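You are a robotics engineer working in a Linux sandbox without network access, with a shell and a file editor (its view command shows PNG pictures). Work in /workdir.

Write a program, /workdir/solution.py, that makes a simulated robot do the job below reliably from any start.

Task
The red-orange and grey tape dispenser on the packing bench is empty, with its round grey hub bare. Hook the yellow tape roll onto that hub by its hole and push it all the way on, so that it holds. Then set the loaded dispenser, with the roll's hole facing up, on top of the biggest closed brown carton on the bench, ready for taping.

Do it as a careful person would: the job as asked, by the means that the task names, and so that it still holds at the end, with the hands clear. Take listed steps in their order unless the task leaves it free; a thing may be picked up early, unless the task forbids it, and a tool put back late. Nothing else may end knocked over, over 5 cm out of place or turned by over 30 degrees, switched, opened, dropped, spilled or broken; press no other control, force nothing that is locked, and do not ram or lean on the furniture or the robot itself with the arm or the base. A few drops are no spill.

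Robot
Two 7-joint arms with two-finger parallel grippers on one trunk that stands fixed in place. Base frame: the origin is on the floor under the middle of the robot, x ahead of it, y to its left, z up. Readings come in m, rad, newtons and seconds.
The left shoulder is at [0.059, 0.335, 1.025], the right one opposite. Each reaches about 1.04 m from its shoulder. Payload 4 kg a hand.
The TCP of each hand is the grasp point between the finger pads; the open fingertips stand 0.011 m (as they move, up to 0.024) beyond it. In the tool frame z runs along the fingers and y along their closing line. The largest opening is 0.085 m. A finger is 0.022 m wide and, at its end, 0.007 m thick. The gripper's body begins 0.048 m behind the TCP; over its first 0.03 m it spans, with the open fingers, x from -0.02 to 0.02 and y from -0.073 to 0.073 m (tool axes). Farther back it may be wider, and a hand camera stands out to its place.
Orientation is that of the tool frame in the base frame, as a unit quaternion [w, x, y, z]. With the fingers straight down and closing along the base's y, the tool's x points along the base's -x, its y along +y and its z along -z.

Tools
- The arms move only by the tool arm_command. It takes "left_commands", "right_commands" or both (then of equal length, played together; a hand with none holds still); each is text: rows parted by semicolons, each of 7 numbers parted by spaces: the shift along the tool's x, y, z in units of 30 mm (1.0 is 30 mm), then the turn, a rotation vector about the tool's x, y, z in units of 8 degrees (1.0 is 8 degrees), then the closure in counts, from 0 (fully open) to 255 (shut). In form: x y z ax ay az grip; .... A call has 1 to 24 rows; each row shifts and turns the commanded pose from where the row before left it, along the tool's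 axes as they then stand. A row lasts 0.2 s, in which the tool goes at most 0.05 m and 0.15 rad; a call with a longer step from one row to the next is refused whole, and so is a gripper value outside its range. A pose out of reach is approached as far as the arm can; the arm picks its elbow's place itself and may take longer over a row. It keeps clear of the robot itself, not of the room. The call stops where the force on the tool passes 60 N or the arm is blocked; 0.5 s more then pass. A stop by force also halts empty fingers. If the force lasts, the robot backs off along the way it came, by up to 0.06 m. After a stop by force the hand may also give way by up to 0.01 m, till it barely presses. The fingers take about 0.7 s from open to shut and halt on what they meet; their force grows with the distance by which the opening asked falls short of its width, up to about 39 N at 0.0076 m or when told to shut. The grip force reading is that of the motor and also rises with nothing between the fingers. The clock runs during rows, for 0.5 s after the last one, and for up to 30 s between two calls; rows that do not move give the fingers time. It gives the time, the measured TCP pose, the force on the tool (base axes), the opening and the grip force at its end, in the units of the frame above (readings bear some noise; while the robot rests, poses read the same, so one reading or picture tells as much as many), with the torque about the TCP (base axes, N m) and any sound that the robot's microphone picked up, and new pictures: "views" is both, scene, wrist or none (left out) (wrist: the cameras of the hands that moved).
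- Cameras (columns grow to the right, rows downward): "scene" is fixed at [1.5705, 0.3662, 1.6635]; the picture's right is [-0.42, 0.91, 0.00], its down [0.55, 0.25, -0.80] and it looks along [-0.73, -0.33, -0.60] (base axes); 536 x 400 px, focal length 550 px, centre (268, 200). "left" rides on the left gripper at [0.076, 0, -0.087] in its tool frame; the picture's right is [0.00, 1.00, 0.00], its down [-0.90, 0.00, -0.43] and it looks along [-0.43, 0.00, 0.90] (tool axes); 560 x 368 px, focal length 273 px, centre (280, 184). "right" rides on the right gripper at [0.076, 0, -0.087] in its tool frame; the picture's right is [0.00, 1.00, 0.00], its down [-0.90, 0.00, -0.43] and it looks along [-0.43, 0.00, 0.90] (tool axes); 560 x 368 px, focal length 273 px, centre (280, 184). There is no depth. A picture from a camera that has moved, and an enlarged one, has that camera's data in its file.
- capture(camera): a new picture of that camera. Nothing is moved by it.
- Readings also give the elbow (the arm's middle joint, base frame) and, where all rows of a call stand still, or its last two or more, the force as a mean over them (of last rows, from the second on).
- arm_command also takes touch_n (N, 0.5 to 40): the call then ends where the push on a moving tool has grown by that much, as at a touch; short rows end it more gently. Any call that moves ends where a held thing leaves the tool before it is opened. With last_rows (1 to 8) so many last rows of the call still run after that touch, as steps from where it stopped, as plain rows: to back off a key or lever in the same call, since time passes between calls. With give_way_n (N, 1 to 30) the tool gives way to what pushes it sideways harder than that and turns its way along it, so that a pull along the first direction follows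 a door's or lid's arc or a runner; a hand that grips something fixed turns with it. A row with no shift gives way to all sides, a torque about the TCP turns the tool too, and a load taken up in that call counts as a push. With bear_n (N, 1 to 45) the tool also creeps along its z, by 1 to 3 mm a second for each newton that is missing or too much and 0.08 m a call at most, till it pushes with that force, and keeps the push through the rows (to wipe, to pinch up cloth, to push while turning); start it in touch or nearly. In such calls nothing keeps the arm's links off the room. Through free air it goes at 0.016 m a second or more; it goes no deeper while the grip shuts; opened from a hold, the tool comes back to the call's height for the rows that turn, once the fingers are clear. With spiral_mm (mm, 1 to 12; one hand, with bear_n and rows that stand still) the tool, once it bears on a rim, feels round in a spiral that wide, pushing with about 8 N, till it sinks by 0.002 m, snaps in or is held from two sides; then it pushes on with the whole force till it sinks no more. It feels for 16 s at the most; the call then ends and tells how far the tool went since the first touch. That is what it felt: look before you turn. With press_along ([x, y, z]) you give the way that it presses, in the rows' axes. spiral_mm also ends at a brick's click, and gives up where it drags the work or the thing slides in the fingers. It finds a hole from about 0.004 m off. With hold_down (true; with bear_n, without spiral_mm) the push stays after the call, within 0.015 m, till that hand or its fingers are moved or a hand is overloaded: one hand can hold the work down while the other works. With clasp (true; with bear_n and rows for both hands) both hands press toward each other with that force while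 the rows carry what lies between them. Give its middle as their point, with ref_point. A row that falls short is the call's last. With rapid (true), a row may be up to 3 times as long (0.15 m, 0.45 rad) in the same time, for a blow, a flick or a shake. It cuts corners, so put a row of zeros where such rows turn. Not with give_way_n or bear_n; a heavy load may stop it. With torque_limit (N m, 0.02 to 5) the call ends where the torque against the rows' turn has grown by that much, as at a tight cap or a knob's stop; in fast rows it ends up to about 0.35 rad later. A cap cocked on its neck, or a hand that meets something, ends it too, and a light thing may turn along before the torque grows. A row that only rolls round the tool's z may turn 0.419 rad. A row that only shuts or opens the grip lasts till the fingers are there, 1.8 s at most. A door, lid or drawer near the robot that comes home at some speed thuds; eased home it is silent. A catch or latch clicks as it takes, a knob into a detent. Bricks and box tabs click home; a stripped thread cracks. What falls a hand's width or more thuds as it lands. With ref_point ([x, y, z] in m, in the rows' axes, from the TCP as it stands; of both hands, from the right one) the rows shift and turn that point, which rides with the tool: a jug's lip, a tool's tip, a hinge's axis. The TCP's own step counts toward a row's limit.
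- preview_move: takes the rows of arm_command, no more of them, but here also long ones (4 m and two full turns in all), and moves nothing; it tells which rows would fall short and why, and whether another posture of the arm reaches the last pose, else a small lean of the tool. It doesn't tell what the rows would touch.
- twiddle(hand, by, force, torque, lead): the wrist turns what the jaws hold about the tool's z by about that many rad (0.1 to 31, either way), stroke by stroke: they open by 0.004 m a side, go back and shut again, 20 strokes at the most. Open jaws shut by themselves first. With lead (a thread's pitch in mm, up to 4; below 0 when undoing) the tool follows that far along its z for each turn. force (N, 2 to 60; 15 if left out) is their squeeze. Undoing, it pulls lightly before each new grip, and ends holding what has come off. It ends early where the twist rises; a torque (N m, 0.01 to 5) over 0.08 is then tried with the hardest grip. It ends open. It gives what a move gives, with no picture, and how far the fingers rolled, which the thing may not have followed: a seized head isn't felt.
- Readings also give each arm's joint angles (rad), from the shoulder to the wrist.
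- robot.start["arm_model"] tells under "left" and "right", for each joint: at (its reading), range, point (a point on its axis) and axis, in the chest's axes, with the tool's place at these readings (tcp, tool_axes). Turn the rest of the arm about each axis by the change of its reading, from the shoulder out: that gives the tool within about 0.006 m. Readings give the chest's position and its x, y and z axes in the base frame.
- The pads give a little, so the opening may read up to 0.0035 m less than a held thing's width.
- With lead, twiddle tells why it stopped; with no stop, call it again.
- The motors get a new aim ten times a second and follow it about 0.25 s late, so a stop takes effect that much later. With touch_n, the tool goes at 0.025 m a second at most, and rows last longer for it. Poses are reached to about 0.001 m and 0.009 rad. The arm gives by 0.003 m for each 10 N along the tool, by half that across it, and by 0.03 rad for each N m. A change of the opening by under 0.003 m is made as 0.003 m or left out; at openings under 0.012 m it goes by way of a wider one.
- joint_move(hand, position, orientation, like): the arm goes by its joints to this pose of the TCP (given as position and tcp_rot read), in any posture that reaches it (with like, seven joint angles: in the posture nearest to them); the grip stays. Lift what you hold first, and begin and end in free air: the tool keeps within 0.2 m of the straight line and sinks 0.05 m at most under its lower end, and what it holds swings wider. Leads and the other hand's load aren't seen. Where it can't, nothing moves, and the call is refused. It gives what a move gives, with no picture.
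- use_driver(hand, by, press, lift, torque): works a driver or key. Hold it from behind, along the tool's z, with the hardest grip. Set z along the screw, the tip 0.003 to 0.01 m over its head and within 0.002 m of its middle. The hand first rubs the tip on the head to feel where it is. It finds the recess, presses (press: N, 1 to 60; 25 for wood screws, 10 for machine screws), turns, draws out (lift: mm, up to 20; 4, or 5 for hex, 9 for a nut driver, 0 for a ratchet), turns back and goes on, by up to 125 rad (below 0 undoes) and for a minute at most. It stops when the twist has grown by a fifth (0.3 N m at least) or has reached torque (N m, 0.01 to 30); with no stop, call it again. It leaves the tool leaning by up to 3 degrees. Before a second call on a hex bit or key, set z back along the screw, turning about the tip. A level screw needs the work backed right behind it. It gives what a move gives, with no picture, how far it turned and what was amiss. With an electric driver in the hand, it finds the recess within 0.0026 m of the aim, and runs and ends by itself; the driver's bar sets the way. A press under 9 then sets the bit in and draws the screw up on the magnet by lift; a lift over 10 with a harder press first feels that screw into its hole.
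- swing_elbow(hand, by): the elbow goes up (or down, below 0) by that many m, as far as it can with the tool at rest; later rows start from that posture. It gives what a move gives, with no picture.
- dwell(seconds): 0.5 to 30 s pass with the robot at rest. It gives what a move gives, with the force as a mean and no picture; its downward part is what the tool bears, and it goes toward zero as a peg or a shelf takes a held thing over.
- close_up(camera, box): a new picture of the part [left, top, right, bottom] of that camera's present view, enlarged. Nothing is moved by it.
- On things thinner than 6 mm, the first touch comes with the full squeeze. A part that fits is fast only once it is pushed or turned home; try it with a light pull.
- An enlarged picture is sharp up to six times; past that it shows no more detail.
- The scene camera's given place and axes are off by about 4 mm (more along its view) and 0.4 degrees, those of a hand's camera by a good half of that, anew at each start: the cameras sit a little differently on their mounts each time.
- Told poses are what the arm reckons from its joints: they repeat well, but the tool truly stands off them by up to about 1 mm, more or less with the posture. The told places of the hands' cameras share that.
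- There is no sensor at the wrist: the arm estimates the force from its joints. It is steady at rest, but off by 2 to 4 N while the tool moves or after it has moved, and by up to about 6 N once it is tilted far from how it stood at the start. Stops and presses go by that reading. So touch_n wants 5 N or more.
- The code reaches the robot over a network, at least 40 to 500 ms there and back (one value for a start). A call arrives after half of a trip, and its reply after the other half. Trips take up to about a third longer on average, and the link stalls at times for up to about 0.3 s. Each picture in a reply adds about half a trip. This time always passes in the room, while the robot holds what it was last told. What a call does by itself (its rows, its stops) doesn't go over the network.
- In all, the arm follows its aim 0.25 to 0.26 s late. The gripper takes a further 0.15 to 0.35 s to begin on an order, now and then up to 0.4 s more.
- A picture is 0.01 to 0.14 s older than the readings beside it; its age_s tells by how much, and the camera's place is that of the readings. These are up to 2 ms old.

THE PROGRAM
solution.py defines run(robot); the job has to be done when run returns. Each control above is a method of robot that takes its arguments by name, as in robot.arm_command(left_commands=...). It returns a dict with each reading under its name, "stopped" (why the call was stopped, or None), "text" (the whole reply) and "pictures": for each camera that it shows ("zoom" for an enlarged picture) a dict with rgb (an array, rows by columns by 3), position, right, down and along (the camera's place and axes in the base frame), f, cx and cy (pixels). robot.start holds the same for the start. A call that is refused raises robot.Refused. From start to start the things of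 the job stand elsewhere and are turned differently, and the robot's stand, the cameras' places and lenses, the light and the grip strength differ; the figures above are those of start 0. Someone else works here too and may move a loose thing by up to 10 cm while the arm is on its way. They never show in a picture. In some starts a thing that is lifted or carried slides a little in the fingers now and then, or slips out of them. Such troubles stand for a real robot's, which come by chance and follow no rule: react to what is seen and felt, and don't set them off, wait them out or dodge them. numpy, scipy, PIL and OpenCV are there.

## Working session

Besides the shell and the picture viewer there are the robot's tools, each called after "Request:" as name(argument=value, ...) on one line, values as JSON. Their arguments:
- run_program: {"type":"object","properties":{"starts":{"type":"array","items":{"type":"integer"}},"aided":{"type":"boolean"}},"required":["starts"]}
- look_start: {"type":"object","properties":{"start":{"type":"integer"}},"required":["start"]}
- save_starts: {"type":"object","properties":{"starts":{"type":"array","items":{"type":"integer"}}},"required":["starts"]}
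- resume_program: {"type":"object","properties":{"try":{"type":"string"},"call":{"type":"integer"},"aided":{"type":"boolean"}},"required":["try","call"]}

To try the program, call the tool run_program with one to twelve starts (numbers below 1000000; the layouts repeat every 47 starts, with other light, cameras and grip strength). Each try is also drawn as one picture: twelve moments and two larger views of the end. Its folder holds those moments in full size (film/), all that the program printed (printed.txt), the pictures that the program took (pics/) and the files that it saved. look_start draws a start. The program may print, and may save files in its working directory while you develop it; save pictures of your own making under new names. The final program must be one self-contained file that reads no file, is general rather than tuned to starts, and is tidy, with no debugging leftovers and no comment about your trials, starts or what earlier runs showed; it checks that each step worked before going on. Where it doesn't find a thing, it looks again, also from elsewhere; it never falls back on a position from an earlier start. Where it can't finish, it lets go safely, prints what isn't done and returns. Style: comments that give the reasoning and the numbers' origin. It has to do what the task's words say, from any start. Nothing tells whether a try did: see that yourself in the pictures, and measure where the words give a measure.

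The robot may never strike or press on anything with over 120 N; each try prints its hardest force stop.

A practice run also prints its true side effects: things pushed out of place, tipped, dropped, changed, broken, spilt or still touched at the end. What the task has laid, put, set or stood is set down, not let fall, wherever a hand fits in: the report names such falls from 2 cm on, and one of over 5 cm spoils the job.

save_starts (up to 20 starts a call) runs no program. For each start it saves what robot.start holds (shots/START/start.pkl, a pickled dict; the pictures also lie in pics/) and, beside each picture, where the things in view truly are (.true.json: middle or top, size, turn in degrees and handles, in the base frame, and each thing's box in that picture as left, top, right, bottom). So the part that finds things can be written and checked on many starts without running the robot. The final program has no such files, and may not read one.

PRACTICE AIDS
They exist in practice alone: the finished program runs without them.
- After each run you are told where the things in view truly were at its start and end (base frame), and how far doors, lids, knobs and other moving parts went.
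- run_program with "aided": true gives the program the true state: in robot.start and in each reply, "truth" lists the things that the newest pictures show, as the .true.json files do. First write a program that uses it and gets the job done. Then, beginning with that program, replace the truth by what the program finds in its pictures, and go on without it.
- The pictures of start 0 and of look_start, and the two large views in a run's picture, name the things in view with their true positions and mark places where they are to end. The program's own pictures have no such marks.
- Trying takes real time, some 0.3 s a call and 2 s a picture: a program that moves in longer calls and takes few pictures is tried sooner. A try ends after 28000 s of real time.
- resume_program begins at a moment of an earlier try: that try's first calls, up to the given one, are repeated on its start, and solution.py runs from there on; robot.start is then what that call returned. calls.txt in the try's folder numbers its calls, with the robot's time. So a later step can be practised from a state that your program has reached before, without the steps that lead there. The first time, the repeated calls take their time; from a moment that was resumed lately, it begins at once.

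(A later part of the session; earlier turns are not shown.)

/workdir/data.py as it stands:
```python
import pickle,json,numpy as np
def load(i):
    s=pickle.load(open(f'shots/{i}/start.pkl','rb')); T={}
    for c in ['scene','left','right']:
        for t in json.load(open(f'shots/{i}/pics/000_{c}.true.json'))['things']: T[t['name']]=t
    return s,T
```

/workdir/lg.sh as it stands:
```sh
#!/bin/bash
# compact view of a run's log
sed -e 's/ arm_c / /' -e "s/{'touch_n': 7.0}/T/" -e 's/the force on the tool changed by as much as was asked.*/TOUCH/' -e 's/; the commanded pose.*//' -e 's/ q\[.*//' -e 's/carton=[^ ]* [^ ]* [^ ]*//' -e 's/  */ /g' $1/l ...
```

```bash
cd /workdir && cat src/d_job.py src/z_dev.py
```

```text
# ---- The job -------------------------------------------------------------------------------
SEEN = 0.5                    # right fits have a support of 0.55 to 0.95, wrong ones under 0.4
HOVER = 0.06                  # this far over its goal, a hand clears the thing and sees all of it
MARGIN = 0.018                # kept between a moving hand or load and everything else
THREADED = HUB_TOP + 0.025 - ROLL_HEIGHT      # a held roll's height when a finger meets the hub
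CARTON_TOP = BENCH + CARTON[2]


def solids_of(where, but=None):
    return [solid for thing, frame in where.items() if thing is not but
            for solid in thing.solids(frame)]


def goal_of(where, thing):
    """Where the job wants the roll or the loaded dispenser."""
    return raised(where[BARE], THREADED) if thing is ROLL else raised(where[BIG_CARTON], CARTON[2])


class Job:
    def __init__(self, robot):
        self.robot = robot
        self.arms = [Arm(robot, "left"), Arm(robot, "right")]
        self.wood = {camera: wood_colour(picture)
                     for camera, picture in robot.start["pictures"].items()}
        self.where = {}                       # the poses of the things that no hand holds
        self.clutter = None
        self.pushed_home = self.set_on_carton = False

    # -- Seeing --
    def view(self, arm=None):
        """A new picture from a hand's camera, or from the scene camera."""
        camera = arm.hand if arm else "scene"
        picture = self.robot.capture(camera=camera)["pictures"][camera]
        if self.wood.get(camera) is None:
            self.wood[camera] = wood_colour(picture)
        wood = next((w for w in [self.wood[camera], *self.wood.values()] if w is not None), None)
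        if wood is None:
            raise Setback("the bench top isn't in sight")
        return View(picture, wood, finger_solids(arm.tool, arm.width) if arm else ())

    def lookouts(self):
        """Views of the bench: from the three cameras' usual places, then from elsewhere."""
        yield [self.view()] + [self.view(arm) for arm in self.arms]
        for forward, inward, lean in ((0.22, 0.2, 40), (0.0, 0.3, 20), (0.15, -0.05, 30)):
            for arm in self.arms:
                shift = [forward, -inward * np.sign(arm.shoulder[1]), 0]
                arm.go(pose(arm.rest[:3, 3] + shift, tool_rotation(0, lean * DEG)))
                view = self.view(arm)
                arm.go(arm.rest)
                yield [view]

    def survey(self):
        """Finds the things of the job afresh, each in the view that shows it best."""
        found, views = {}, []

        def seek(thing, level, screens=()):
            known = [self.where[thing]] if thing in self.where else []
            for view in fresh:
                frame, support = thing.find(view, level, screens, known)
                if support > found.get(thing, (None, SEEN))[1]:
                    found[thing] = frame, support

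        for fresh in self.lookouts():
            views += fresh
            seek(LOADED, BENCH)
            seek(*((LOADED, CARTON_TOP) if self.pushed_home else (BARE, BENCH)))
            things = [LOADED] if LOADED in found or self.pushed_home else [BARE, ROLL]
            if ROLL in things:
                seek(ROLL, BENCH)
            seek(BIG_CARTON, BENCH, solids_of({t: found[t][0] for t in things if t in found}))
            missing = [thing.name for thing in things + [BIG_CARTON] if thing not in found]
            if not missing:
                self.where = {thing: found[thing][0] for thing in things + [BIG_CARTON]}
                self.clutter = Clutter(views, solids_of(self.where))
                return
        raise Setback("not found: " + ", ".join(missing))

    def follow(self, thing, view, freedom=SLIDING):
        """Brings a thing's pose up to date. Tells whether it was still about where it had been."""
        before = self.where[thing]
        level = BENCH if before[2, 3] < BENCH + 0.05 else CARTON_TOP
        screens = solids_of(self.where, but=thing)
        for arm in self.arms:
            screens += arm.load.thing.solids(arm.load.frame(arm.tool)) if arm.load else []
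        frame, support = thing.fit(view, before, screens, freedom, within=0.02)
        if support > SEEN:
            self.where[thing] = frame
            return apart(frame, before) < 0.025
        for arm in [None] + [arm for arm in self.arms if not arm.load]:
            frame, support = thing.find(self.view(arm), level, screens)
            if support > SEEN:
                self.where[thing] = frame
                return False
        raise Setback(f"the {thing.name} is no longer where it was")

    def check_hold(self, arm, view):
        """Measures how the load sits in the fingers now: it may have slid."""
        load = arm.load
        fits = [IN_HAND[load.thing].fit(view, load.frame(arm.tool), (), FREE, within)
                for within in (0.004, 0.012)]
        frame, support = max(fits, key=lambda found: found[1])
        if support < SEEN:
            raise Setback(f"the {load.thing.name} doesn't sit in the fingers as it should")
        load.hold = np.linalg.inv(frame) @ arm.tool

    # -- Moving --
    def clears(self, arm, tools):
        """Whether a hand and its load keep their distance from everything at these poses."""
        points = hand_points(arm.width)
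        if arm.load:
            points = np.vstack([points, points_of(arm.load.thing.solids(arm.load.frame(np.eye(4))))])
        points = np.vstack([at(tool, points) for tool in tools])
        return min(gap(points, solids_of(self.where) + [self.clutter]), points[:, 2].min() - BENCH) > MARGIN

    def travel(self, arm, goal):
        """Goes up, across and down, no higher than it takes to pass everything."""
        for other in self.arms:
            if other is not arm and goal is not arm.rest and apart(other.aim, other.rest) > 0.05:
                self.travel(other, other.rest)
        start = arm.aim
        for height in np.arange(min(start[2, 3], goal[2, 3]), 1.1, 0.01):
            a, b = (arm.within_reach(raised(end, max(height - end[2, 3], 0))) for end in (start, goal))
            if self.clears(arm, between(a, b, 20)):
                break
        for waypoint in (a, b, goal):
            arm.go(waypoint, 0.025 if arm.load else 0.04)

    def plan(self, where, thing, target):
        """The easiest way to carry a thing to a target: the arm, its tool pose and the width."""
        least, best = np.inf, None
        rise = max(target[2, 3] - where[thing][2, 3], 0) + HOVER
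        for arm in self.arms:
            for hold, width in pinches(thing):
                effort, tool = stance(arm, where[thing], hold, width + PLAY, solids_of(where), self.clutter, rise)
                if effort < least:
                    effort += stance(arm, target, hold, width + PLAY, solids_of(where, but=thing), self.clutter, HOVER)[0]
                    if effort < least:
                        least, best = effort, (arm, tool, width)
        return best

    def placing(self, arm, target):
        """The easiest tool pose that has the load at a target."""
        load = arm.load
        tool = stance(arm, target, load.hold, load.width + PLAY, solids_of(self.where), self.clutter, HOVER)[1]
        if tool is None:
            raise Setback(f"the {load.thing.name} can't be put there as it is held")
        return tool

    # -- The steps --
    def take(self, thing, target):
        """Picks a thing up with a hand and a hold that also suit the target. Returns the arm."""
        looked = None
        for _ in range(5):
            plan = self.plan(self.where, thing, target)
            if plan is None:
                raise Setback(f"no hand has room to carry the {thing.name}")
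            arm, tool, width = plan
            if arm is looked and apart(arm.aim, tool) < 0.03:
                break
            self.travel(arm, raised(tool, HOVER))
            arm.jaws(width + PLAY)
            looked = arm if self.follow(thing, self.view(arm)) else None
        else:
            raise Setback(f"the {thing.name} doesn't stay in sight")
        arm.jaws(width + PLAY)
        arm.go(raised(tool, 0.04), 0.015)
        if arm.feel(tool):
            raise Setback(f"a finger met something on its way to the {thing.name}")
        arm.jaws(0)
        if abs(arm.width - width) > 0.007:
            raise Setback(f"the fingers didn't get the {thing.name} by its wall")
        frame = self.where.pop(thing)
        arm.load = Load(thing, np.linalg.inv(frame) @ arm.tool, frame, arm.width)
        arm.go(raised(arm.aim, 0.02), 0.007)
        return arm

    def let_go(self, arm):
        """Opens the fingers and draws them straight up out of the thing."""
        load = arm.load
        self.where[load.thing] = load.frame(arm.tool)
        arm.jaws(load.width + PLAY)
        arm.go(raised(arm.aim, HOVER), 0.015)

    def set_down(self, arm, position):
        """Lowers the load till it stands at a position. Tells whether it came to stand there."""
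        tool = arm.load.levelled(arm.tool, position)
        arm.go(raised(tool, 0.012), 0.01)
        if arm.feel(raised(tool, -0.015), 0.003) and abs(arm.tool[2, 3] - tool[2, 3]) < 0.009:
            self.let_go(arm)
            return True
        arm.go(raised(tool, 0.03), 0.01)
        return False

    def carry(self, arm, target):
        self.travel(arm, raised(self.placing(arm, target), 0.025))
        for _ in range(3):
            self.check_hold(arm, self.view(arm))
            if self.set_down(arm, target[:3, 3]):
                return
        raise Setback(f"the {arm.load.thing.name} doesn't come to stand")

    def thread_roll(self):
        arm = self.take(ROLL, goal_of(self.where, ROLL))
        for _ in range(6):
            # Over the hub the roll hides it, so both are measured in one picture from beside it.
            tool = self.placing(arm, goal_of(self.where, ROLL))
            aside = unit((arm.load.frame(tool)[:3, 3] - tool[:3, 3]) * [1, 1, 0])
            beside = shifted(tool, 0.13 * aside - 0.04 * unit(tool[:3, 2] * [1, 1, 0]) + 0.07 * UP)
            while not self.clears(arm, [arm.within_reach(beside)]):
                beside = raised(beside, 0.01)
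            self.travel(arm, arm.within_reach(beside))
            view = self.view(arm)
            self.check_hold(arm, view)
            if not self.follow(BARE, view, LEVEL):
                continue
            rim = at(self.where[BARE], HUB_TOP * UP)
            self.travel(arm, arm.load.levelled(arm.tool, rim + 0.035 * UP))
            self.check_hold(arm, self.view(arm))
            entry = arm.load.levelled(arm.tool, rim)
            arm.go(raised(entry, 0.008), 0.01)
            touched = arm.feel(raised(entry, -0.05), 0.003)
            if touched and entry[2, 3] - arm.tool[2, 3] > 0.015:
                arm.go(raised(arm.aim, 0.003))
                self.let_go(arm)
                del self.where[ROLL]
                hub = self.where.pop(BARE)
                self.where[LOADED] = raised(hub, BENCH - hub[2, 3])
                return
            arm.go(raised(entry, 0.035), 0.01)
        raise Setback("the roll doesn't go onto the hub")

    def push_home(self):
        for _ in range(3):
            seat = raised(self.where[LOADED], SEAT)
            effort, tool, arm = min(((*stance(arm, seat, hold, OPEN, solids_of(self.where), self.clutter, HOVER), arm)
                                     for arm in self.arms for hold in pushes()), key=lambda way: way[0])
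            if tool is None:
                raise Setback("no hand has room to push the roll on")
            self.travel(arm, raised(tool, HOVER))
            arm.jaws(OPEN)
            view = self.view(arm)
            roll, support = ROLL.fit(view, seat, bare_solids(self.where[LOADED]), LEVEL, 0.02)
            if support > SEEN and apart(roll, seat) < 0.02:
                break
            self.follow(LOADED, view)
        else:
            raise Setback("the roll isn't on the hub")
        tool = shifted(tool, (roll[:3, 3] - seat[:3, 3]) * [1, 1, 0])
        arm.go(raised(tool, roll[2, 3] - seat[2, 3] + 0.012), 0.015)
        arm.feel(raised(tool, -0.01), 0.003)
        for force in (15, 25, 35, 45):
            if any(arm.heard_snap for arm in self.arms):
                break
            arm.press_down(force)
        proud = arm.tool[2, 3] - tool[2, 3]
        arm.go(raised(arm.aim, HOVER), 0.015)
        if proud > 0.005:
            raise Setback("the roll isn't all the way on")
        self.pushed_home = True

    def deliver(self):
        arm = self.take(LOADED, goal_of(self.where, LOADED))
        for _ in range(5):
            tool = self.placing(arm, goal_of(self.where, LOADED))
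            off_middle = arm.load.frame(tool)[:3, :3] @ LOADED_MIDDLE
            self.travel(arm, raised(shifted(tool, -off_middle), 0.025))
            self.check_hold(arm, self.view(arm))
            if self.follow(BIG_CARTON, self.view()):
                if self.set_down(arm, goal_of(self.where, LOADED)[:3, 3] - off_middle):
                    self.set_on_carton = True
                    return
        raise Setback("the dispenser doesn't come to stand on the carton")

    def within_means(self, where):
        """Whether what is left of the job can be done with the things standing so."""
        if BARE in where:
            if self.plan(where, ROLL, goal_of(where, ROLL)) is None:
                return False
            where = {LOADED: where[BARE], BIG_CARTON: where[BIG_CARTON]}
        return self.plan(where, LOADED, goal_of(where, LOADED)) is not None

    def bring_near(self):
        """Moves the dispenser to a bare spot where both hands can work."""
        thing = BARE if BARE in self.where else LOADED
        spots = on_plane(BENCH)[::7, ::7].reshape(-1, 3)
        for spot in spots[np.argsort(np.linalg.norm(spots[:, :2] - [0.70, 0.05], axis=1))][:150]:
            if self.clutter.bare_radius(spot) > 0.09 and gap(spot[None], solids_of(self.where, but=thing)) > 0.135:
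                target = pose(spot, self.where[thing][:3, :3])
                if self.plan(self.where, thing, target) and self.within_means({**self.where, thing: target}):
                    self.carry(self.take(thing, target), target)
                    return
        raise Setback("the dispenser stands where the hands can't work on it")

    def is_done(self):
        if not (self.set_on_carton and LOADED in self.where):
            return False
        off = at(self.where[LOADED], LOADED_MIDDLE) - goal_of(self.where, LOADED)[:3, 3]
        return np.linalg.norm(off) < 0.05

    def work(self):
        self.set_on_carton = False
        if not self.within_means(self.where):
            self.bring_near()
        if BARE in self.where:
            self.thread_roll()
        if not self.pushed_home:
            self.push_home()
        self.deliver()

    def stand_back(self):
        """Puts back whatever is still held and takes both hands out of the way."""
        for arm in self.arms:
            if arm.load:
                self.carry(arm, arm.load.origin)
            if apart(arm.aim, arm.rest) > 0.01:
                arm.jaws(max(arm.opening, min(arm.width + PLAY, OPEN)))
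                arm.go(arm.within_reach(raised(arm.aim, max(0.93 - arm.aim[2, 3], 0))), 0.02)
                self.travel(arm, arm.rest)
            arm.jaws(OPEN)


def run(robot):
    job = Job(robot)
    for arm in job.arms:
        arm.unfold()
    for _ in range(6):
        try:
            job.survey()
            if job.is_done():
                print("Done: the loaded dispenser stands on the big carton.")
                return
            job.work()
        except Setback as setback:
            print("Setback:", setback)
        job.stand_back()


# ================= development logging =================
import pickle as _pk, time as _tm, traceback as _tb
import builtins as _bi
_OUT = open('log.txt', 'w')
def print(*a):
    _bi.print(*a, file=_OUT, flush=True)
    if str(a[0]).startswith(('Set', 'Done', 'Not', 'Trace')): _bi.print(*a)
_LOG = []; _S = {'truth': {}, 'n': 0, 'depth': 0}
_NAMES = {'roll': 'wide tape roll', 'dispenser': 'dispenser hub', 'loaded dispenser': 'dispenser hub', 'big carton': 'big carton', 'hub': 'dispenser hub', 'roll on the hub': 'dispenser hub'}
class _Proxy:
    def __init__(s, r): s.r = r; s.start = r.start; s.Refused = r.Refused
    def __getattr__(s, name):
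        def call(**kw):
            o = getattr(s.r, name)(**kw); _S['n'] += 1
            if 'truth' in o and name == 'capture':
                _S['truth'] = T = {t['name']: t for t in o['truth']}
                print(f"[{_S['n']}] capture {kw['camera']}", ' '.join(f"{n.split()[-1]}={T[n]['centre']}/{T[n].get('yaw')}/{T[n].get('tilt')}" for n in ['wide tape roll', 'tape dispenser', 'big carton'] if n in T))
            elif name == 'capture': print(f"[{_S['n']}] capture {kw['camera']}")
            else:
                h = kw.get('hand') or ('left' if 'left_commands' in kw else 'right')
                opts = {k: v for k, v in kw.items() if k in ('touch_n', 'bear_n')}
                rows = kw.get(h + '_commands', '').count(';') + 1
                print(f"[{_S['n']}] t{o['clock']} {h} {name[:5]} r{rows} {opts or ''} p{o[h+'_position']} F{o[h+'_force']} w{o[h+'_width']} q{np.round(o[h+'_joint angles'],1).tolist()}")
            for l in o['text'].split('\n'):
                if l.strip() and not l.startswith(('clock', 'left_', 'right_', 'chest', 'left joints', 'right joints', 'picture', 'truth', 'taken')): print('      !', l[:200])
            return o
        return call
def _wrap(cls, name, after):
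    f = getattr(cls, name)
    def g(*a, **k):
        _S['depth'] += 1
        try: r = f(*a, **k)
        finally: _S['depth'] -= 1
        after(r, *a, **k); return r
    setattr(cls, name, g)
def _fitlog(kind):
    def after(r, thing, view, x, *a, **k):
        if _S['depth']: return
        F, q = r; T = getattr(view, 'truth', {}).get(_NAMES[thing.name]); e = ''
        if F is None: return
        if T:
            h = {'wide tape roll': 0.03, 'dispenser hub': 0.033, 'big carton': 0.065}[T['name']]
            e = f"err {np.round((at(F, UP*h) - T['centre'])*1000, 1)}"
        _LOG.append(dict(kind=kind, n=view.n, thing=thing.name, guess=x, frame=F, q=q))
        print(f"      {kind} [{view.n}] {thing.name} q{q:.2f} {np.round(F[:3,3],4)} yaw {yaw_of(F)/DEG:.0f} tilt {tilt_of(F)/DEG:.1f} {e}")
    return after
_wrap(Thing, 'fit', _fitlog('fit')); _wrap(Thing, 'find', _fitlog('find'))
_view = Job.view
def _v(job, arm=None):
    v = _view(job, arm); v.n = _S['n']; v.truth = _S['truth']; cam = arm.hand if arm else 'scene'
    _LOG.append(dict(kind='view', pic={**v.picture, 'rgb': cv2.imencode('.png', v.picture['rgb'])[1]}, n=v.n, cam=cam, tool=arm.tool if arm else None, width=arm.width if arm else None, truth=v.truth, wood=job.wood.get(cam), step=_S.get('step'),
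                     where={t.name: f for t, f in job.where.items()}, loads=[(a.load.thing.name, a.load.frame(a.tool)) for a in job.arms if a.load]))
    return v
Job.view = _v
def _announce(name):
    f = getattr(Job, name)
    def g(*a, **k):
        print('==', name); _S['step'] = name; return f(*a, **k)
    setattr(Job, name, g)
for _n in ['survey', 'take', 'thread_roll', 'push_home', 'deliver', 'bring_near', 'stand_back', 'set_down', 'let_go']:
    if hasattr(Job, _n): _announce(_n)
_run = run
def run(robot):
    try: _run(_Proxy(robot))
    except Exception: print(_tb.format_exc())
    _pk.dump(_LOG, open('log.pkl', 'wb'))
```

```bash
cd /workdir && ./lg.sh runs/012_start28 | cut -c1-200
```

```text
[1] t4.5 left joint r1 p[0.5703, 0.3606, 1.0806] F[-1.3, 0.5, -0.9] w0.0851
[2] t9.1 right joint r1 p[0.5701, -0.36, 1.0799] F[0.3, 1.4, 0.4] w0.0851
== survey
[3] capture scene roll=[0.72, 0.28, 0.74]/-90.0/0 dispenser=[0.909, 0.172, 0.749]/-78.0/0 
[4] capture left roll=[0.72, 0.28, 0.74]/-90.0/0 dispenser=[0.909, 0.172, 0.749]/-78.0/0 
[5] capture right roll=[0.72, 0.28, 0.74]/-90.0/0 dispenser=[0.909, 0.172, 0.749]/-78.0/0 
 find [3] loaded dispenser q0.00 [0.8784 0.1794 0.71 ] yaw -74 tilt 0.0 err [-10.6 -0.6 0. ]
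 find [4] loaded dispenser q0.00 [0.8905 0.1722 0.71 ] yaw -78 tilt 0.0 err [ 1.5 -7.8 0. ]
 find [5] loaded dispenser q0.00 [0.8829 0.1739 0.71 ] yaw -77 tilt 0.0 err [-6.1 -6.1 0. ]
 find [3] dispenser q0.71 [0.8802 0.1869 0.71 ] yaw -77 tilt 0.0 err [-8.8 6.9 0. ]
 find [4] dispenser q0.87 [0.8917 0.1715 0.71 ] yaw -79 tilt 0.0 err [ 2.7 -8.5 0. ]
 find [5] dispenser q0.69 [0.8854 0.1789 0.71 ] yaw -80 tilt 0.0 err [-3.6 -1.1 0. ]
 find [3] roll q0.81 [0.7117 0.2861 0.71 ] yaw 3 tilt 0.0 err [-8.3 6.1 0. ]
 find [4] roll q0.84 [0.7209 0.274 0.71 ] yaw 6 tilt 0.0 err [ 0.9 -6. 0. ]
 find [3] big carton q0.77 [ 0.9382 -0.1467 0.71 ] yaw 170 tilt 0.0 err [-4.8 6.3 -0. ]
 find [4] big carton q0.50 [1.0362 0.4606 0.71 ] yaw -3 tilt 0.0 err [ 93.2 613.6 -0. ]
 find [5] big carton q0.62 [ 0.9401 -0.1538 0.71 ] yaw 171 tilt 0.0 err [-2.9 -0.8 -0. ]
== bring_near
== take
[6] t25.7 left r11 p[0.8724, 0.1465, 0.8448] F[-1.6, -0.2, 0.0] w0.0851
[7] t28.1 left r1 p[0.8724, 0.1446, 0.8436] F[-1.3, 0.0, 0.3] w0.0293
[8] capture left roll=[0.72, 0.28, 0.74]/-90.0/0 dispenser=[0.909, 0.172, 0.749]/-78.0/0 
 fit [8] dispenser q0.88 [0.8901 0.1745 0.71 ] yaw -77 tilt 0.0 err [ 1.1 -5.5 0. ]
[9] t29.5 left r1 p[0.8724, 0.1449, 0.8436] F[-1.3, 0.0, 0.1] w0.0293
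[10] t30.6 left r2 p[0.8725, 0.1473, 0.8241] F[-0.6, 0.6, 0.1] w0.0293
[11] t33.5 left r11 T p[0.8725, 0.1478, 0.7845] F[-0.2, 0.3, 0.6] w0.0293
[12] t35.5 left r1 p[0.8717, 0.1474, 0.785] F[0.2, -0.6, 1.5] w0.0087
[13] t37.4 left r3 p[0.8726, 0.1472, 0.8059] F[-0.9, 0.3, -2.0] w0.0087
[14] t40.1 left r10 p[0.6727, 0.0292, 0.8113] F[-0.3, -0.1, -1.0] w0.0087
[15] capture left roll=[0.72, 0.28, 0.74]/-90.0/0 dispenser=[0.68, 0.04, 0.778]/176.0/6 
 fit [15] hub q0.85 [0.6882 0.0552 0.7316] yaw -78 tilt 6.6 err [-1.4 -1. -8.6]
 fit [15] hub q0.77 [0.6718 0.0485 0.7426] yaw -74 tilt 36.6 err [-3.5 -1.1 -3.9]
== set_down
[16] t42.2 left r2 p[0.6683, 0.0249, 0.7992] F[-0.2, 1.0, 1.7] w0.0087
[17] t43.8 left r10 T p[0.668, 0.0245, 0.7981] F[-0.6, -1.2, -0.9] w0.0087
 ! stopped in row 5 (left hand): TOUCH
[18] t44.8 left r2 p[0.6678, 0.0258, 0.8164] F[-0.7, -0.1, -1.6] w0.0087
[19] capture left roll=[0.72, 0.28, 0.74]/-90.0/0 dispenser=[0.678, 0.039, 0.784]/174.0/13 
 fit [19] hub q0.78 [0.6904 0.056 0.7408] yaw -79 tilt 1.2 err [-0.9 -1. -8.2]
 fit [19] hub q0.83 [0.6732 0.0478 0.7522] yaw -76 tilt 28.5 err [-4.3 -3.2 -0.8]
== set_down
[20] t46.7 left r5 p[0.6693, 0.0226, 0.7941] F[2.4, 2.4, 28.2] w0.0084
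[21] t48.1 left r17 T p[0.6694, 0.0228, 0.7956] F[-2.9, 0.8, 1.6] w0.0072
 ! stopped in row 4 (left hand): TOUCH
[22] t49.2 left r2 p[0.663, 0.0216, 0.796] F[1.0, -1.1, 7.4] w0.0072
[23] capture left roll=[0.72, 0.28, 0.74]/-90.0/0 dispenser=[0.669, 0.049, 0.766]/178.0/28 
 fit [23] hub q0.52 [0.6917 0.0373 0.7553] yaw -77 tilt 14.9 err [ 3.7 -26. 18.1]
 fit [23] hub q0.80 [0.6727 0.0622 0.7421] yaw -76 tilt 16.1 err [ -1. -11.4 4.8]
== set_down
[24] t50.7 left r3 p[0.6684, 0.0272, 0.7941] F[-11.0, 4.8, 32.9] w0.0068
[25] t51.9 left r15 T p[0.6693, 0.0265, 0.7944] F[-3.5, 1.0, 3.2] w0.0068
 ! stopped in row 3 (left hand): TOUCH
[26] t53.5 left r1 p[0.67, 0.0266, 0.7959] F[-1.9, -0.2, -2.0] w0.0068
Setback: the dispenser doesn't come to stand
== stand_back
[27] t56.2 left r10 p[0.8685, 0.1456, 0.7949] F[-3.1, -0.1, 3.5] w0.0068
[28] capture left roll=[0.72, 0.28, 0.74]/-90.0/0 dispenser=[0.873, 0.17, 0.762]/170.0/19 
 fit [28] hub q0.69 [0.8863 0.1731 0.7359] yaw -76 tilt 9.7 err [ 3.5 -10.3 7.4]
 fit [28] hub q0.93 [0.8889 0.1883 0.7288] yaw -77 tilt 11.5 err [ 7.7 -2. 0.2]
== set_down
[29] t57.7 left r2 p[0.862, 0.1428, 0.797] F[0.8, 3.2, 9.6] w0.0068
[30] t59.1 left r13 T p[0.8626, 0.1438, 0.7962] F[-2.5, -0.3, 1.2] w0.0065
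 ! stopped in row 4 (left hand): TOUCH
[31] t60.1 left r2 p[0.8578, 0.1376, 0.8051] F[-2.5, 1.0, -2.9] w0.0065
[32] capture left roll=[0.72, 0.28, 0.74]/-90.0/0 dispenser=[0.871, 0.156, 0.77]/-169.0/17 
 fit [32] hub q0.98 [0.8889 0.1809 0.7393] yaw -76 tilt 11.1 err [ 6.6 -1.5 0.7]
 fit [32] hub q0.96 [0.8881 0.1777 0.7377] yaw -77 tilt 4.4 err [ 8.3 -1.7 -0.4]
== set_down
[33] t62.4 left r2 p[0.8664, 0.1413, 0.7963] F[-2.1, -1.0, -2.0] w0.0065
[34] t64.0 left r10 T p[0.8665, 0.1415, 0.7901] F[-3.5, -0.1, -2.1] w0.0065
 ! stopped in row 5 (left hand): TOUCH
== let_go
[35] t65.3 left r1 p[0.8668, 0.1411, 0.7918] F[-2.4, -0.5, -1.3] w0.0308
[36] t66.9 left r5 p[0.8654, 0.1406, 0.8521] F[-2.1, 0.0, -1.3] w0.0308
[37] t68.1 left r1 p[0.8662, 0.1414, 0.8518] F[-2.1, -0.4, -1.3] w0.0528
[38] t69.6 left r4 p[0.8659, 0.1414, 0.9317] F[-3.1, 0.6, -1.1] w0.0528
[39] t72.8 left r10 p[0.5698, 0.3612, 1.0811] F[-1.0, 0.3, 0.2] w0.0528
[40] t74.3 left r1 p[0.5705, 0.36, 1.0813] F[-0.6, 0.1, -0.6] w0.0847
== survey
[41] capture scene roll=[0.72, 0.28, 0.74]/-90.0/0 dispenser=[0.881, 0.151, 0.749]/-162.0/0 
[42] capture left roll=[0.72, 0.28, 0.74]/-90.0/0 dispenser=[0.881, 0.151, 0.749]/-162.0/0 
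[43] capture right roll=[0.72, 0.28, 0.74]/-90.0/0 dispenser=[0.881, 0.151, 0.749]/-162.0/0 
 find [41] loaded dispenser q0.00 [0.8807 0.1848 0.71 ] yaw -166 tilt 0.0 err [-5.3 13.8 0. ]
 find [42] loaded dispenser q0.00 [0.8888 0.1642 0.71 ] yaw -162 tilt 0.0 err [ 2.8 -6.8 0. ]
 find [43] loaded dispenser q0.04 [0.821 0.1479 0.71 ] yaw -142 tilt 0.0 err [-65. -23.1 0. ]
 find [41] dispenser q0.75 [0.8772 0.1822 0.71 ] yaw -158 tilt 0.0 err [-8.8 11.2 0. ]
 find [42] dispenser q0.79 [0.8898 0.1638 0.71 ] yaw -162 tilt 0.0 err [ 3.8 -7.2 0. ]
 find [43] dispenser q0.69 [0.8841 0.171 0.71 ] yaw -162 tilt 0.0 err [-1.9 0. 0. ]
 find [41] roll q0.81 [0.7115 0.2862 0.71 ] yaw 9 tilt 0.0 err [-8.5 6.2 0. ]
 find [42] roll q0.84 [0.7211 0.274 0.71 ] yaw 5 tilt 0.0 err [ 1.1 -6. 0. ]
 find [43] roll q0.38 [0.7171 0.2778 0.71 ] yaw 7 tilt 0.0 err [-2.9 -2.2 0. ]
 find [41] big carton q0.79 [ 0.9376 -0.147 0.71 ] yaw 170 tilt 0.0 err [-5.4 6. -0. ]
 find [42] big carton q0.60 [ 0.944 -0.1643 0.71 ] yaw 171 tilt 0.0 err [ 1. -11.3 -0. ]
 find [43] big carton q0.69 [ 0.94 -0.1539 0.71 ] yaw 171 tilt 0.0 err [-3. -0.9 -0. ]
== thread_roll
== take
[44] t91.8 left r8 p[0.7182, 0.3204, 0.8336] F[-0.8, -0.1, -0.1] w0.0847
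[45] t93.2 left r1 p[0.718, 0.3205, 0.8336] F[-1.0, 0.0, 0.0] w0.0467
[46] capture left roll=[0.72, 0.28, 0.74]/-90.0/0 dispenser=[0.881, 0.151, 0.749]/-162.0/0 
 fit [46] roll q0.95 [0.7223 0.2746 0.71 ] yaw -37 tilt 0.0 err [ 2.3 -5.4 0. ]
[47] t95.0 left r2 p[0.7214, 0.3212, 0.8141] F[-1.3, 0.3, 1.3] w0.0467
[48] t97.9 left r11 T p[0.7219, 0.321, 0.7736] F[-1.0, 0.2, -0.8] w0.0467
[49] t99.8 left r1 p[0.7217, 0.3215, 0.7734] F[-1.1, 1.1, -0.1] w0.0236
[50] t101.0 left r3 p[0.722, 0.3219, 0.7937] F[-0.3, -0.1, -3.1] w0.0236
[51] t102.6 left r3 p[0.7213, 0.3215, 0.8642] F[-2.0, 1.0, -2.2] w0.0236
[52] t106.2 left r11 p[0.8432, 0.0872, 0.8766] F[-1.1, 0.2, -2.6] w0.0236
[53] capture left roll=[0.84, 0.04, 0.843]/-92.0/0 dispenser=[0.881, 0.151, 0.749]/-162.0/0 
 fit [53] roll q0.95 [0.8415 0.035 0.8159] yaw -43 tilt 0.9 err [ 1.5 -4.5 2.9]
 fit [53] roll q0.94 [0.8415 0.035 0.8159] yaw -44 tilt 0.8 err [ 1.5 -4.6 2.9]
 fit [53] dispenser q0.73 [0.8871 0.1685 0.7081] yaw -163 tilt 0.0 err [ 1.1 -2.5 -1.9]
[54] t109.2 left r6 p[0.8892, 0.2194, 0.8727] F[-1.2, -0.1, -2.0] w0.0236
[55] capture left roll=[0.886, 0.173, 0.838]/-93.0/1 dispenser=[0.881, 0.151, 0.749]/-162.0/0 
 fit [55] roll q0.95 [0.8866 0.1679 0.8106] yaw -45 tilt 0.4 err [ 0.5 -5.3 2.6]
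 fit [55] roll q0.95 [0.8867 0.168 0.8107] yaw -45 tilt 0.5 err [ 0.6 -5.3 2.7]
[56] t110.8 left r3 p[0.8899, 0.2199, 0.8461] F[-0.3, 0.1, -1.8] w0.0236
[57] t114.8 left r20 T p[0.8897, 0.2195, 0.8048] F[-0.6, -0.1, 1.0] w0.0236
 ! stopped in row 17 (left hand): TOUCH
[58] t115.8 left r1 p[0.8899, 0.219, 0.8069] F[-1.9, 0.1, -1.3] w0.0236
== let_go
[59] t117.1 left r1 p[0.8902, 0.2193, 0.8082] F[-1.5, 0.5, 0.3] w0.0456
[60] t119.3 left r4 p[0.8898, 0.2192, 0.8668] F[-1.4, 0.2, -1.3] w0.0456
== push_home
[61] t120.7 left r3 p[0.8892, 0.1675, 0.8474] F[-0.9, 1.1, -0.2] w0.0456
[62] t122.1 left r1 p[0.8892, 0.1673, 0.8479] F[-0.7, 0.2, 0.1] w0.0851
[63] capture left roll=[0.887, 0.174, 0.742]/-94.0/0 dispenser=[0.882, 0.153, 0.749]/-161.0/0 
 fit [63] roll q0.98 [0.8864 0.1695 0.7145] yaw -163 tilt 0.0 err [-0.6 -4.5 2.5]
[64] t124.1 left r4 p[0.8887, 0.1684, 0.8014] F[-1.2, -1.2, -0.2] w0.0851
[65] t126.5 left r9 T p[0.8892, 0.1685, 0.7892] F[-1.1, -0.5, 1.1] w0.0851
 ! heard: snap
 ! stopped in row 9 (left hand): TOUCH
[66] t128.0 left r4 p[0.8886, 0.1683, 0.8489] F[-0.6, 0.0, -0.3] w0.0851
== deliver
== take
[67] t131.8 left r11 p[0.5707, 0.3609, 1.0794] F[-0.8, 0.2, -0.6] w0.0851
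[68] t136.0 right r17 p[0.8539, 0.1974, 0.8405] F[-0.2, -1.1, 0.5] w0.0851
[69] t137.4 right r1 p[0.8547, 0.1968, 0.8403] F[1.2, -1.5, 0.4] w0.0564
[70] capture right roll=[0.887, 0.174, 0.743]/-93.0/0 dispenser=[0.882, 0.153, 0.749]/-161.0/0 
 fit [70] loaded dispenser q0.70 [0.8867 0.171 0.71 ] yaw -159 tilt 0.0 err [-0.3 -3. 0. ]
[71] t139.2 right r2 p[0.8567, 0.2011, 0.8205] F[1.2, -0.9, 1.2] w0.0564
[72] t142.0 right r11 T p[0.8564, 0.2013, 0.7795] F[2.4, 0.2, 1.0] w0.0564
[73] t147.6 right r1 p[0.8565, 0.2014, 0.7819] F[0.3, 0.1, 5.2] w0.0336
[74] t148.9 right r3 p[0.8538, 0.1992, 0.7837] F[1.9, -0.9, -1.6] w0.0336
[75] t151.0 right r6 p[0.8383, 0.1857, 0.7956] F[0.5, -1.3, 0.2] w0.0336
 ! stops so far: 1
 ! stopped in row 6 (right hand): the arm was blocked (hand on something outside)
Setback: the right arm stopped: stopped in row 6 (right hand): the arm was blocked (hand on something outside)
== stand_back
[76] t151.8 right r1 p[0.8335, 0.1824, 0.789] F[-1.6, -1.2, -2.9] w0.0336
 ! stops so far: 1
[77] t153.4 right r2 p[0.8482, 0.1935, 0.7935] F[-0.8, -0.9, -3.0] w0.0336
 ! stops so far: 2
 ! stopped in row 2 (right hand): the arm was blocked (hand on something outside)
Traceback (most recent call last):
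 File "solution.py", line 1103, in run
 try: _run(_Proxy(robot))
 ~~~~^^^^^^^^^^^^^^^
 File "solution.py", line 1037, in run
 job.stand_back()
 ~~~~~~~~~~~~~~^^
 File "solution.py", line 1097, in g
 print('==', name); _S['step'] = name; return f(*a, **k)
 ~^^^^^^^^^
 File "solution.py", line 1016, in stand_back
 self.carry(arm, arm.load.origin)
 ~~~~~~~~~~^^^^^^^^^^^^^^^^^^^^^^
 File "solution.py", line 897, in carry
 self.travel(arm, raised(self.placing(arm, target), 0.025))
 ~~~~~~~~~~~^^^^^^^^^^^^^^^^^^^^^^^^^^^^^^^^^^^^^^^^^^^^^^^
 File "solution.py", line 828, in travel
 arm.go(waypoint, 0.025 if arm.load else 0.04)
 ~~~~~~^^^^^^^^^^^^^^^^^^^^^^^^^^^^^^^^^^^^^^^
 File "solution.py", line 630, in go
 touched = self.play(rows, **options)
 File "solution.py", line 617, in play
 raise Setback(f"the {self.hand} arm stopped: {stopped}")
<run_path>.Setback: the right arm stopped: stopped in row 2 (right hand): the arm was blocked (hand on something outside)
```

```bash
cd /workdir && ./lg.sh runs/012_start13 | cut -c1-170; cat vt.py; ls runs; ls runs/012_start28
```

```text
[1] t9.9 left joint r1 p[0.5698, 0.3604, 1.0806] F[0.0, -1.5, 1.8] w0.0852
[2] t14.6 right joint r1 p[0.5697, -0.3601, 1.0798] F[0.0, -0.7, 2.6] w0.0852
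== survey
[3] capture scene roll=[0.67, 0.23, 0.74]/-90.0/0 dispenser=[0.765, 0.076, 0.749]/7.0/0 
[4] capture left roll=[0.67, 0.23, 0.74]/-90.0/0 dispenser=[0.765, 0.076, 0.749]/7.0/0 
[5] capture right roll=[0.67, 0.23, 0.74]/-90.0/0 dispenser=[0.765, 0.076, 0.749]/7.0/0 
 find [3] loaded dispenser q0.11 [0.77 0.2139 0.71 ] yaw -161 tilt 0.0 err [ 14. 156.9 0. ]
 find [4] loaded dispenser q0.11 [0.6714 0.2303 0.71 ] yaw -109 tilt 0.0 err [-84.6 173.3 0. ]
 find [5] loaded dispenser q0.16 [0.7586 0.1816 0.71 ] yaw -159 tilt 0.0 err [ 2.6 124.6 0. ]
 find [3] dispenser q0.63 [0.7601 0.0681 0.71 ] yaw 7 tilt 0.0 err [ 4.1 11.1 0. ]
 find [4] dispenser q0.65 [0.7604 0.0534 0.71 ] yaw 8 tilt 0.0 err [ 4.4 -3.6 0. ]
 find [5] dispenser q0.78 [0.7537 0.0543 0.71 ] yaw 4 tilt 0.0 err [-2.3 -2.7 0. ]
 find [3] roll q0.55 [0.6748 0.2425 0.71 ] yaw 5 tilt 0.0 err [ 4.8 12.5 0. ]
 find [4] roll q0.88 [0.6721 0.2295 0.71 ] yaw 11 tilt 0.0 err [ 2.1 -0.5 0. ]
 find [5] roll q0.35 [0.6658 0.2297 0.71 ] yaw 1 tilt 0.0 err [-4.2 -0.3 0. ]
 find [3] big carton q0.75 [ 0.8759 -0.2663 0.71 ] yaw 36 tilt 0.0 err [ 2.9 18.7 -0. ]
 find [4] big carton q0.36 [0.9872 0.4105 0.71 ] yaw 0 tilt 0.0 err [114.2 695.5 -0. ]
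 find [5] big carton q0.57 [ 0.8695 -0.2881 0.71 ] yaw 35 tilt 0.0 err [-3.5 -3.1 -0. ]
== thread_roll
== take
[6] t30.6 left r8 p[0.6572, 0.1836, 0.8328] F[-0.2, -1.0, 2.4] w0.0852
[7] t32.1 left r1 p[0.6568, 0.184, 0.8326] F[-0.2, -0.7, 2.3] w0.0464
[8] capture left roll=[0.67, 0.23, 0.74]/-90.0/0 dispenser=[0.765, 0.076, 0.749]/7.0/0 
 fit [8] roll q0.98 [0.6711 0.2303 0.71 ] yaw 9 tilt 0.0 err [1.1 0.3 0. ]
[9] t34.0 left r2 p[0.6601, 0.183, 0.8127] F[0.3, 1.5, 1.7] w0.0464
[10] t37.1 left r11 T p[0.6608, 0.1828, 0.7728] F[0.0, -0.3, 1.3] w0.0464
[11] t38.4 left r1 p[0.6608, 0.1827, 0.7727] F[-0.2, 0.3, 1.1] w0.0228
[12] t39.8 left r3 p[0.6608, 0.1832, 0.7928] F[0.6, -1.2, -1.7] w0.0228
[13] t40.7 left r1 p[0.6608, 0.1826, 0.8027] F[-0.3, -0.7, -0.3] w0.0228
[14] t42.5 left r5 p[0.7506, 0.1414, 0.8733] F[-0.1, -1.2, -1.8] w0.0228
[15] capture left roll=[0.771, 0.184, 0.841]/-103.0/0 dispenser=[0.765, 0.076, 0.749]/7.0/0 
 fit [15] roll q0.93 [0.7719 0.1847 0.8113] yaw -5 tilt 0.2 err [0.8 0.8 0.3]
 fit [15] roll q0.94 [0.7719 0.1849 0.811 ] yaw -6 tilt 0.0 err [0.9 0.9 0. ]
 fit [15] dispenser q0.86 [0.7581 0.0568 0.7164] yaw 6 tilt 0.0 err [ 2.1 -0.2 6.4]
[16] t44.0 left r1 p[0.7504, 0.1412, 0.8838] F[0.1, 0.0, -0.9] w0.0228
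[17] t46.2 left r6 p[0.7379, 0.0125, 0.8848] F[-0.3, 0.8, 0.0] w0.0228
[18] t47.1 left r1 p[0.7377, 0.012, 0.8804] F[-0.9, 0.1, 0.1] w0.0223
[19] capture left roll=[0.76, 0.055, 0.846]/-104.0/5 dispenser=[0.765, 0.076, 0.749]/7.0/0 
 fit [19] roll q0.99 [0.7632 0.0533 0.8167] yaw -8 tilt 4.7 err [ 1.1 -0.6 0.6]
 fit [19] roll q0.99 [0.7631 0.0534 0.8167] yaw -8 tilt 4.5 err [ 1. -0.5 0.6]
[20] t48.9 left r3 p[0.7383, 0.0119, 0.8545] F[0.4, 0.5, -0.4] w0.0223
[21] t51.2 left r20 T p[0.7379, 0.0111, 0.8423] F[0.2, -0.7, -0.2] w0.0223
 ! stopped in row 8 (left hand): TOUCH
[22] t52.7 left r4 p[0.7377, 0.0139, 0.8813] F[-0.3, -0.7, -1.6] w0.0223
[23] t54.7 left r6 p[0.7599, 0.1457, 0.8803] F[-1.3, -1.6, -0.7] w0.0223
[24] capture left roll=[0.781, 0.189, 0.846]/-107.0/1 dispenser=[0.765, 0.076, 0.749]/7.0/0 
 fit [24] roll q0.99 [0.7823 0.1892 0.816 ] yaw -12 tilt 0.5 err [ 1.5 0.1 -0. ]
 fit [24] roll q0.99 [0.7823 0.1891 0.8161] yaw -13 tilt 0.4 err [1.5 0. 0.1]
 fit [24] dispenser q0.78 [0.7588 0.0527 0.7069] yaw 9 tilt 0.0 err [ 2.8 -4.3 -3.1]
[25] t57.2 left r6 p[0.7362, 0.01, 0.872] F[-0.3, -0.3, -0.6] w0.0223
[26] capture left roll=[0.757, 0.052, 0.836]/-107.0/1 dispenser=[0.765, 0.076, 0.749]/7.0/0 
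 fit [26] roll q1.00 [0.7585 0.0516 0.8075] yaw -15 tilt 0.7 err [ 1.7 -0. 1.5]
 fit [26] roll q1.00 [0.7586 0.0516 0.8074] yaw -16 tilt 0.7 err [1.7 0. 1.4]
[27] t59.0 left r3 p[0.7363, 0.0108, 0.8441] F[-0.5, -0.3, 0.0] w0.0223
[28] t60.6 left r20 T p[0.7364, 0.0106, 0.8421] F[-1.3, -0.9, 1.3] w0.0223
 ! stopped in row 4 (left hand): TOUCH
[29] t62.0 left r3 p[0.7367, 0.011, 0.8715] F[0.2, -1.3, -0.6] w0.0223
[30] t64.1 left r6 p[0.761, 0.1411, 0.8712] F[-0.7, -0.6, -0.5] w0.0223
[31] capture left roll=[0.782, 0.184, 0.837]/-107.0/0 dispenser=[0.766, 0.076, 0.749]/8.0/0 
 fit [31] roll q1.00 [0.7835 0.1843 0.8066] yaw -17 tilt 0.3 err [ 1.6 0.2 -0.4]
 fit [31] roll q0.99 [0.7836 0.1842 0.8067] yaw -18 tilt 0.2 err [ 1.7 0.1 -0.3]
 fit [31] dispenser q0.69 [0.759 0.0528 0.7071] yaw 8 tilt 0.0 err [ 2. -3.2 -2.9]
[32] t66.6 left r6 p[0.7361, 0.011, 0.8728] F[-0.4, 0.0, -0.4] w0.0223
[33] capture left roll=[0.757, 0.053, 0.838]/-107.0/1 dispenser=[0.766, 0.076, 0.749]/8.0/0 
 fit [33] roll q0.99 [0.7586 0.0523 0.8089] yaw -19 tilt 0.6 err [ 1.6 -0.4 0.9]
 fit [33] roll q0.99 [0.7587 0.0522 0.8089] yaw -20 tilt 0.6 err [ 1.6 -0.5 0.9]
[34] t68.4 left r3 p[0.7363, 0.0116, 0.8446] F[-1.6, 0.7, -1.4] w0.0223
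[35] t70.1 left r20 T p[0.7366, 0.0112, 0.8411] F[-0.5, 0.1, -1.0] w0.0223
 ! stopped in row 5 (left hand): TOUCH
[36] t71.7 left r4 p[0.7366, 0.0112, 0.8728] F[-0.3, -1.0, -1.8] w0.0223
[37] t73.8 left r6 p[0.7557, 0.1406, 0.8719] F[0.1, -0.1, -1.2] w0.0223
[38] capture left roll=[0.775, 0.185, 0.837]/-104.0/0 dispenser=[0.766, 0.076, 0.749]/8.0/0 
 fit [38] roll q1.00 [0.7763 0.1853 0.8072] yaw -18 tilt 0.2 err [1.3 0.2 0.2]
 fit [38] roll q1.00 [0.7763 0.1855 0.807 ] yaw -19 tilt 0.3 err [ 1.3 0.4 -0. ]
 fit [38] dispenser q0.87 [0.759 0.056 0.7157] yaw 6 tilt 0.0 err [ 2. -0. 5.7]
[39] t75.4 left r1 p[0.7555, 0.1412, 0.8811] F[-0.2, -0.4, -2.1] w0.0223
[40] t77.8 left r6 p[0.7382, 0.0117, 0.8818] F[-1.3, -1.3, -1.4] w0.0223
[41] capture left roll=[0.757, 0.055, 0.847]/-104.0/1 dispenser=[0.766, 0.076, 0.749]/8.0/0 
 fit [41] roll q0.99 [0.7584 0.0547 0.8174] yaw -19 tilt 0.8 err [1.4 0.2 0.4]
 fit [41] roll q0.99 [0.7584 0.0548 0.8174] yaw -20 tilt 0.8 err [1.4 0.2 0.4]
[42] t79.7 left r3 p[0.7389, 0.012, 0.8534] F[-0.5, -1.3, -0.7] w0.0223
[43] t84.5 left r20 T p[0.7389, 0.0113, 0.8044] F[-0.7, -0.5, 2.8] w0.0223
 ! stopped in row 20 (left hand): TOUCH
[44] t85.5 left r1 p[0.7381, 0.0116, 0.8065] F[-0.4, -0.5, -0.5] w0.0223
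== let_go
[45] t87.0 left r1 p[0.7384, 0.0113, 0.807] F[-0.5, -0.7, 1.6] w0.0449
[46] t88.5 left r4 p[0.7385, 0.0115, 0.868] F[-0.4, -1.0, 1.2] w0.0449
== push_home
[47] t89.8 left r2 p[0.7641, 0.0529, 0.8467] F[-0.5, -1.4, 0.6] w0.0449
[48] t91.4 left r1 p[0.7642, 0.0536, 0.8472] F[0.1, -1.1, 0.5] w0.0848
[49] capture left roll=[0.757, 0.055, 0.742]/-104.0/0 dispenser=[0.766, 0.074, 0.749]/8.0/0 
 fit [49] roll q0.98 [0.7584 0.0545 0.7116] yaw 6 tilt 0.0 err [ 1.4 -0.5 -0.4]
[50] t93.4 left r4 p[0.7627, 0.0514, 0.7971] F[-0.6, -1.6, 1.9] w0.0848
[51] t95.8 left r8 T p[0.7642, 0.0509, 0.7875] F[-1.7, -0.9, 2.4] w0.0848
 ! heard: snap
 ! stopped in row 8 (left hand): TOUCH
[52] t97.3 left r4 p[0.7643, 0.0517, 0.8468] F[0.5, -0.7, -0.2] w0.0848
== deliver
== take
[53] t100.8 left r11 p[0.5695, 0.3604, 1.0803] F[-0.6, -1.7, 0.5] w0.0848
[54] t104.9 right r13 p[0.7736, 0.0147, 0.8434] F[0.2, 1.1, 0.6] w0.0852
[55] t107.2 right r1 p[0.7736, 0.0149, 0.8423] F[0.2, 1.7, -0.2] w0.0544
[56] capture right roll=[0.757, 0.055, 0.743]/-105.0/0 dispenser=[0.766, 0.074, 0.749]/8.0/0 
 fit [56] loaded dispenser q0.80 [0.7545 0.0514 0.71 ] yaw 7 tilt 0.0 err [-2.5 -3.6 0. ]
[57] t109.2 right r2 p[0.7702, 0.0102, 0.8224] F[0.3, 0.3, 2.2] w0.0544
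[58] t112.2 right r11 T p[0.7707, 0.0102, 0.7817] F[-1.0, 0.8, 2.4] w0.0544
[59] t118.0 right r1 p[0.7705, 0.011, 0.7839] F[-0.8, 1.8, 4.9] w0.0319
[60] t119.3 right r3 p[0.7702, 0.0103, 0.8018] F[-0.1, 0.7, -1.6] w0.0319
[61] t121.2 right r5 p[0.7698, 0.0103, 0.9217] F[0.9, 2.1, -2.1] w0.0319
[62] t124.8 right r14 p[0.8573, -0.3149, 0.9357] F[-0.3, 0.6, -1.9] w0.0319
[63] capture right roll=[0.861, -0.273, 0.894]/-121.0/1 dispenser=[0.877, -0.259, 0.9]/-17.0/1 
 fit [63] roll on the hub q1.00 [ 0.8585 -0.2738 0.8592] yaw -20 tilt 0.8 err [-2.7 -0.4 -1.8]
 fit [63] roll on the hub q1.00 [ 0.8586 -0.2735 0.859 ] yaw -20 tilt 0.6 err [-2.7 -0.3 -2. ]
[64] capture scene roll=[0.861, -0.272, 0.895]/-121.0/1 dispenser=[0.877, -0.258, 0.901]/-17.0/0 
 fit [64] big carton q0.77 [ 0.876 -0.2664 0.71 ] yaw 36 tilt 0.0 err [ 3. 18.6 -0. ]
== set_down
[65] t126.9 right r2 p[0.8605, -0.3145, 0.9246] F[0.5, 0.5, -1.9] w0.0319
[66] t129.3 right r10 T p[0.8614, -0.3142, 0.914] F[-2.5, -0.2, 2.1] w0.0319
 ! stopped in row 9 (right hand): TOUCH
== let_go
[67] t130.9 right r1 p[0.861, -0.3143, 0.9135] F[-0.8, 0.6, 1.6] w0.0544
[68] t132.4 right r4 p[0.8607, -0.3144, 0.974] F[-0.5, 0.2, 0.8] w0.0544
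== stand_back
[69] t133.9 right r1 p[0.8608, -0.3143, 0.9739] F[-0.6, 0.2, 0.9] w0.0764
[70] t136.5 right r8 p[0.57, -0.3614, 1.0801] F[-0.2, 1.4, 0.7] w0.0764
[71] t137.9 right r1 p[0.5699, -0.3606, 1.0802] F[-0.3, 1.1, 1.0] w0.0852
== survey
[72] capture scene roll=[0.864, -0.271, 0.873]/-120.0/0 dispenser=[0.88, -0.258, 0.879]/-19.0/0 
[73] capture left roll=[0.864, -0.271, 0.873]/-120.0/0 dispenser=[0.88, -0.258, 0.879]/-19.0/0 
[74] capture right roll=[0.864, -0.271, 0.873]/-120.0/0 dispenser=[0.88, -0.258, 0.879]/-19.0/0 
 find [72] loaded dispenser q0.61 [ 0.8648 -0.257 0.8376] yaw -20 tilt 0.5 err [ 0.7 14.3 -2.4]
 find [73] loaded dispenser q0.07 [ 0.8627 -0.2836 0.8376] yaw -19 tilt 0.5 err [ -1.4 -12.3 -2.4]
 find [74] loaded dispenser q0.78 [ 0.8615 -0.2747 0.8376] yaw -22 tilt 0.5 err [-2.6 -3.4 -2.4]
 find [72] loaded dispenser q0.67 [ 0.865 -0.2555 0.838 ] yaw -20 tilt 0.0 err [ 1. 15.5 -2. ]
 find [73] loaded dispenser q0.07 [ 0.8627 -0.2836 0.8376] yaw -19 tilt 0.5 err [ -1.4 -12.3 -2.4]
 find [74] loaded dispenser q0.78 [ 0.8615 -0.2747 0.8376] yaw -22 tilt 0.5 err [-2.6 -3.4 -2.4]
 find [72] big carton q0.81 [ 0.8759 -0.2665 0.71 ] yaw 35 tilt 0.0 err [ 2.9 18.5 -0. ]
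 find [73] big carton q0.48 [ 0.8817 -0.2859 0.71 ] yaw 36 tilt 0.0 err [ 8.7 -0.9 -0. ]
 find [74] big carton q0.52 [ 0.8698 -0.2878 0.71 ] yaw 35 tilt 0.0 err [-3.2 -2.8 -0. ]
Done: the loaded dispenser stands on the big carton.
import pickle,time,sys,json,glob,os
exec(''.join(open(f).read() for f in sorted(glob.glob('src/[a-y]_*.py'))))
from data import load
def qmat(q): return Rotation.from_quat([q[1],q[2],q[3],q[0]]).as_matrix()
def mkview(o,cam,wood):
    hid=[]
    if cam!='scene': hid=finger_solids(pose(o[cam+'_position'],qmat(o[cam+'_tcp_rot'])),o[cam+'_width'])
    return View(o['pictures'][cam],wood,hid)
def draw(im,view,frame,thing,k=1,col=None,others=()):
    f=thing.edges(view,frame,others,4.0)
    if f is None: return
    for p,o in zip(view.pixels(at(frame,f[1])),f[3]):
        cv2.circle(im,(int(p[0]*k),int(p[1]*k)),1,col or ((0,255,0) if abs(o)<1.5 else (255,0,255)),-1)
def wrap(a,m=360): return (a+m/2)%m-m/2
004_start2
005_start13
006_start0
007_start0
008_start0
009_start0
010_start0
011_start0
011_start2
012_start1
012_start13
012_start19
012_start26
012_start28
012_start9
calls.txt
film
film.png
log.pkl
log.txt
pics
printed.txt
solution.py
```

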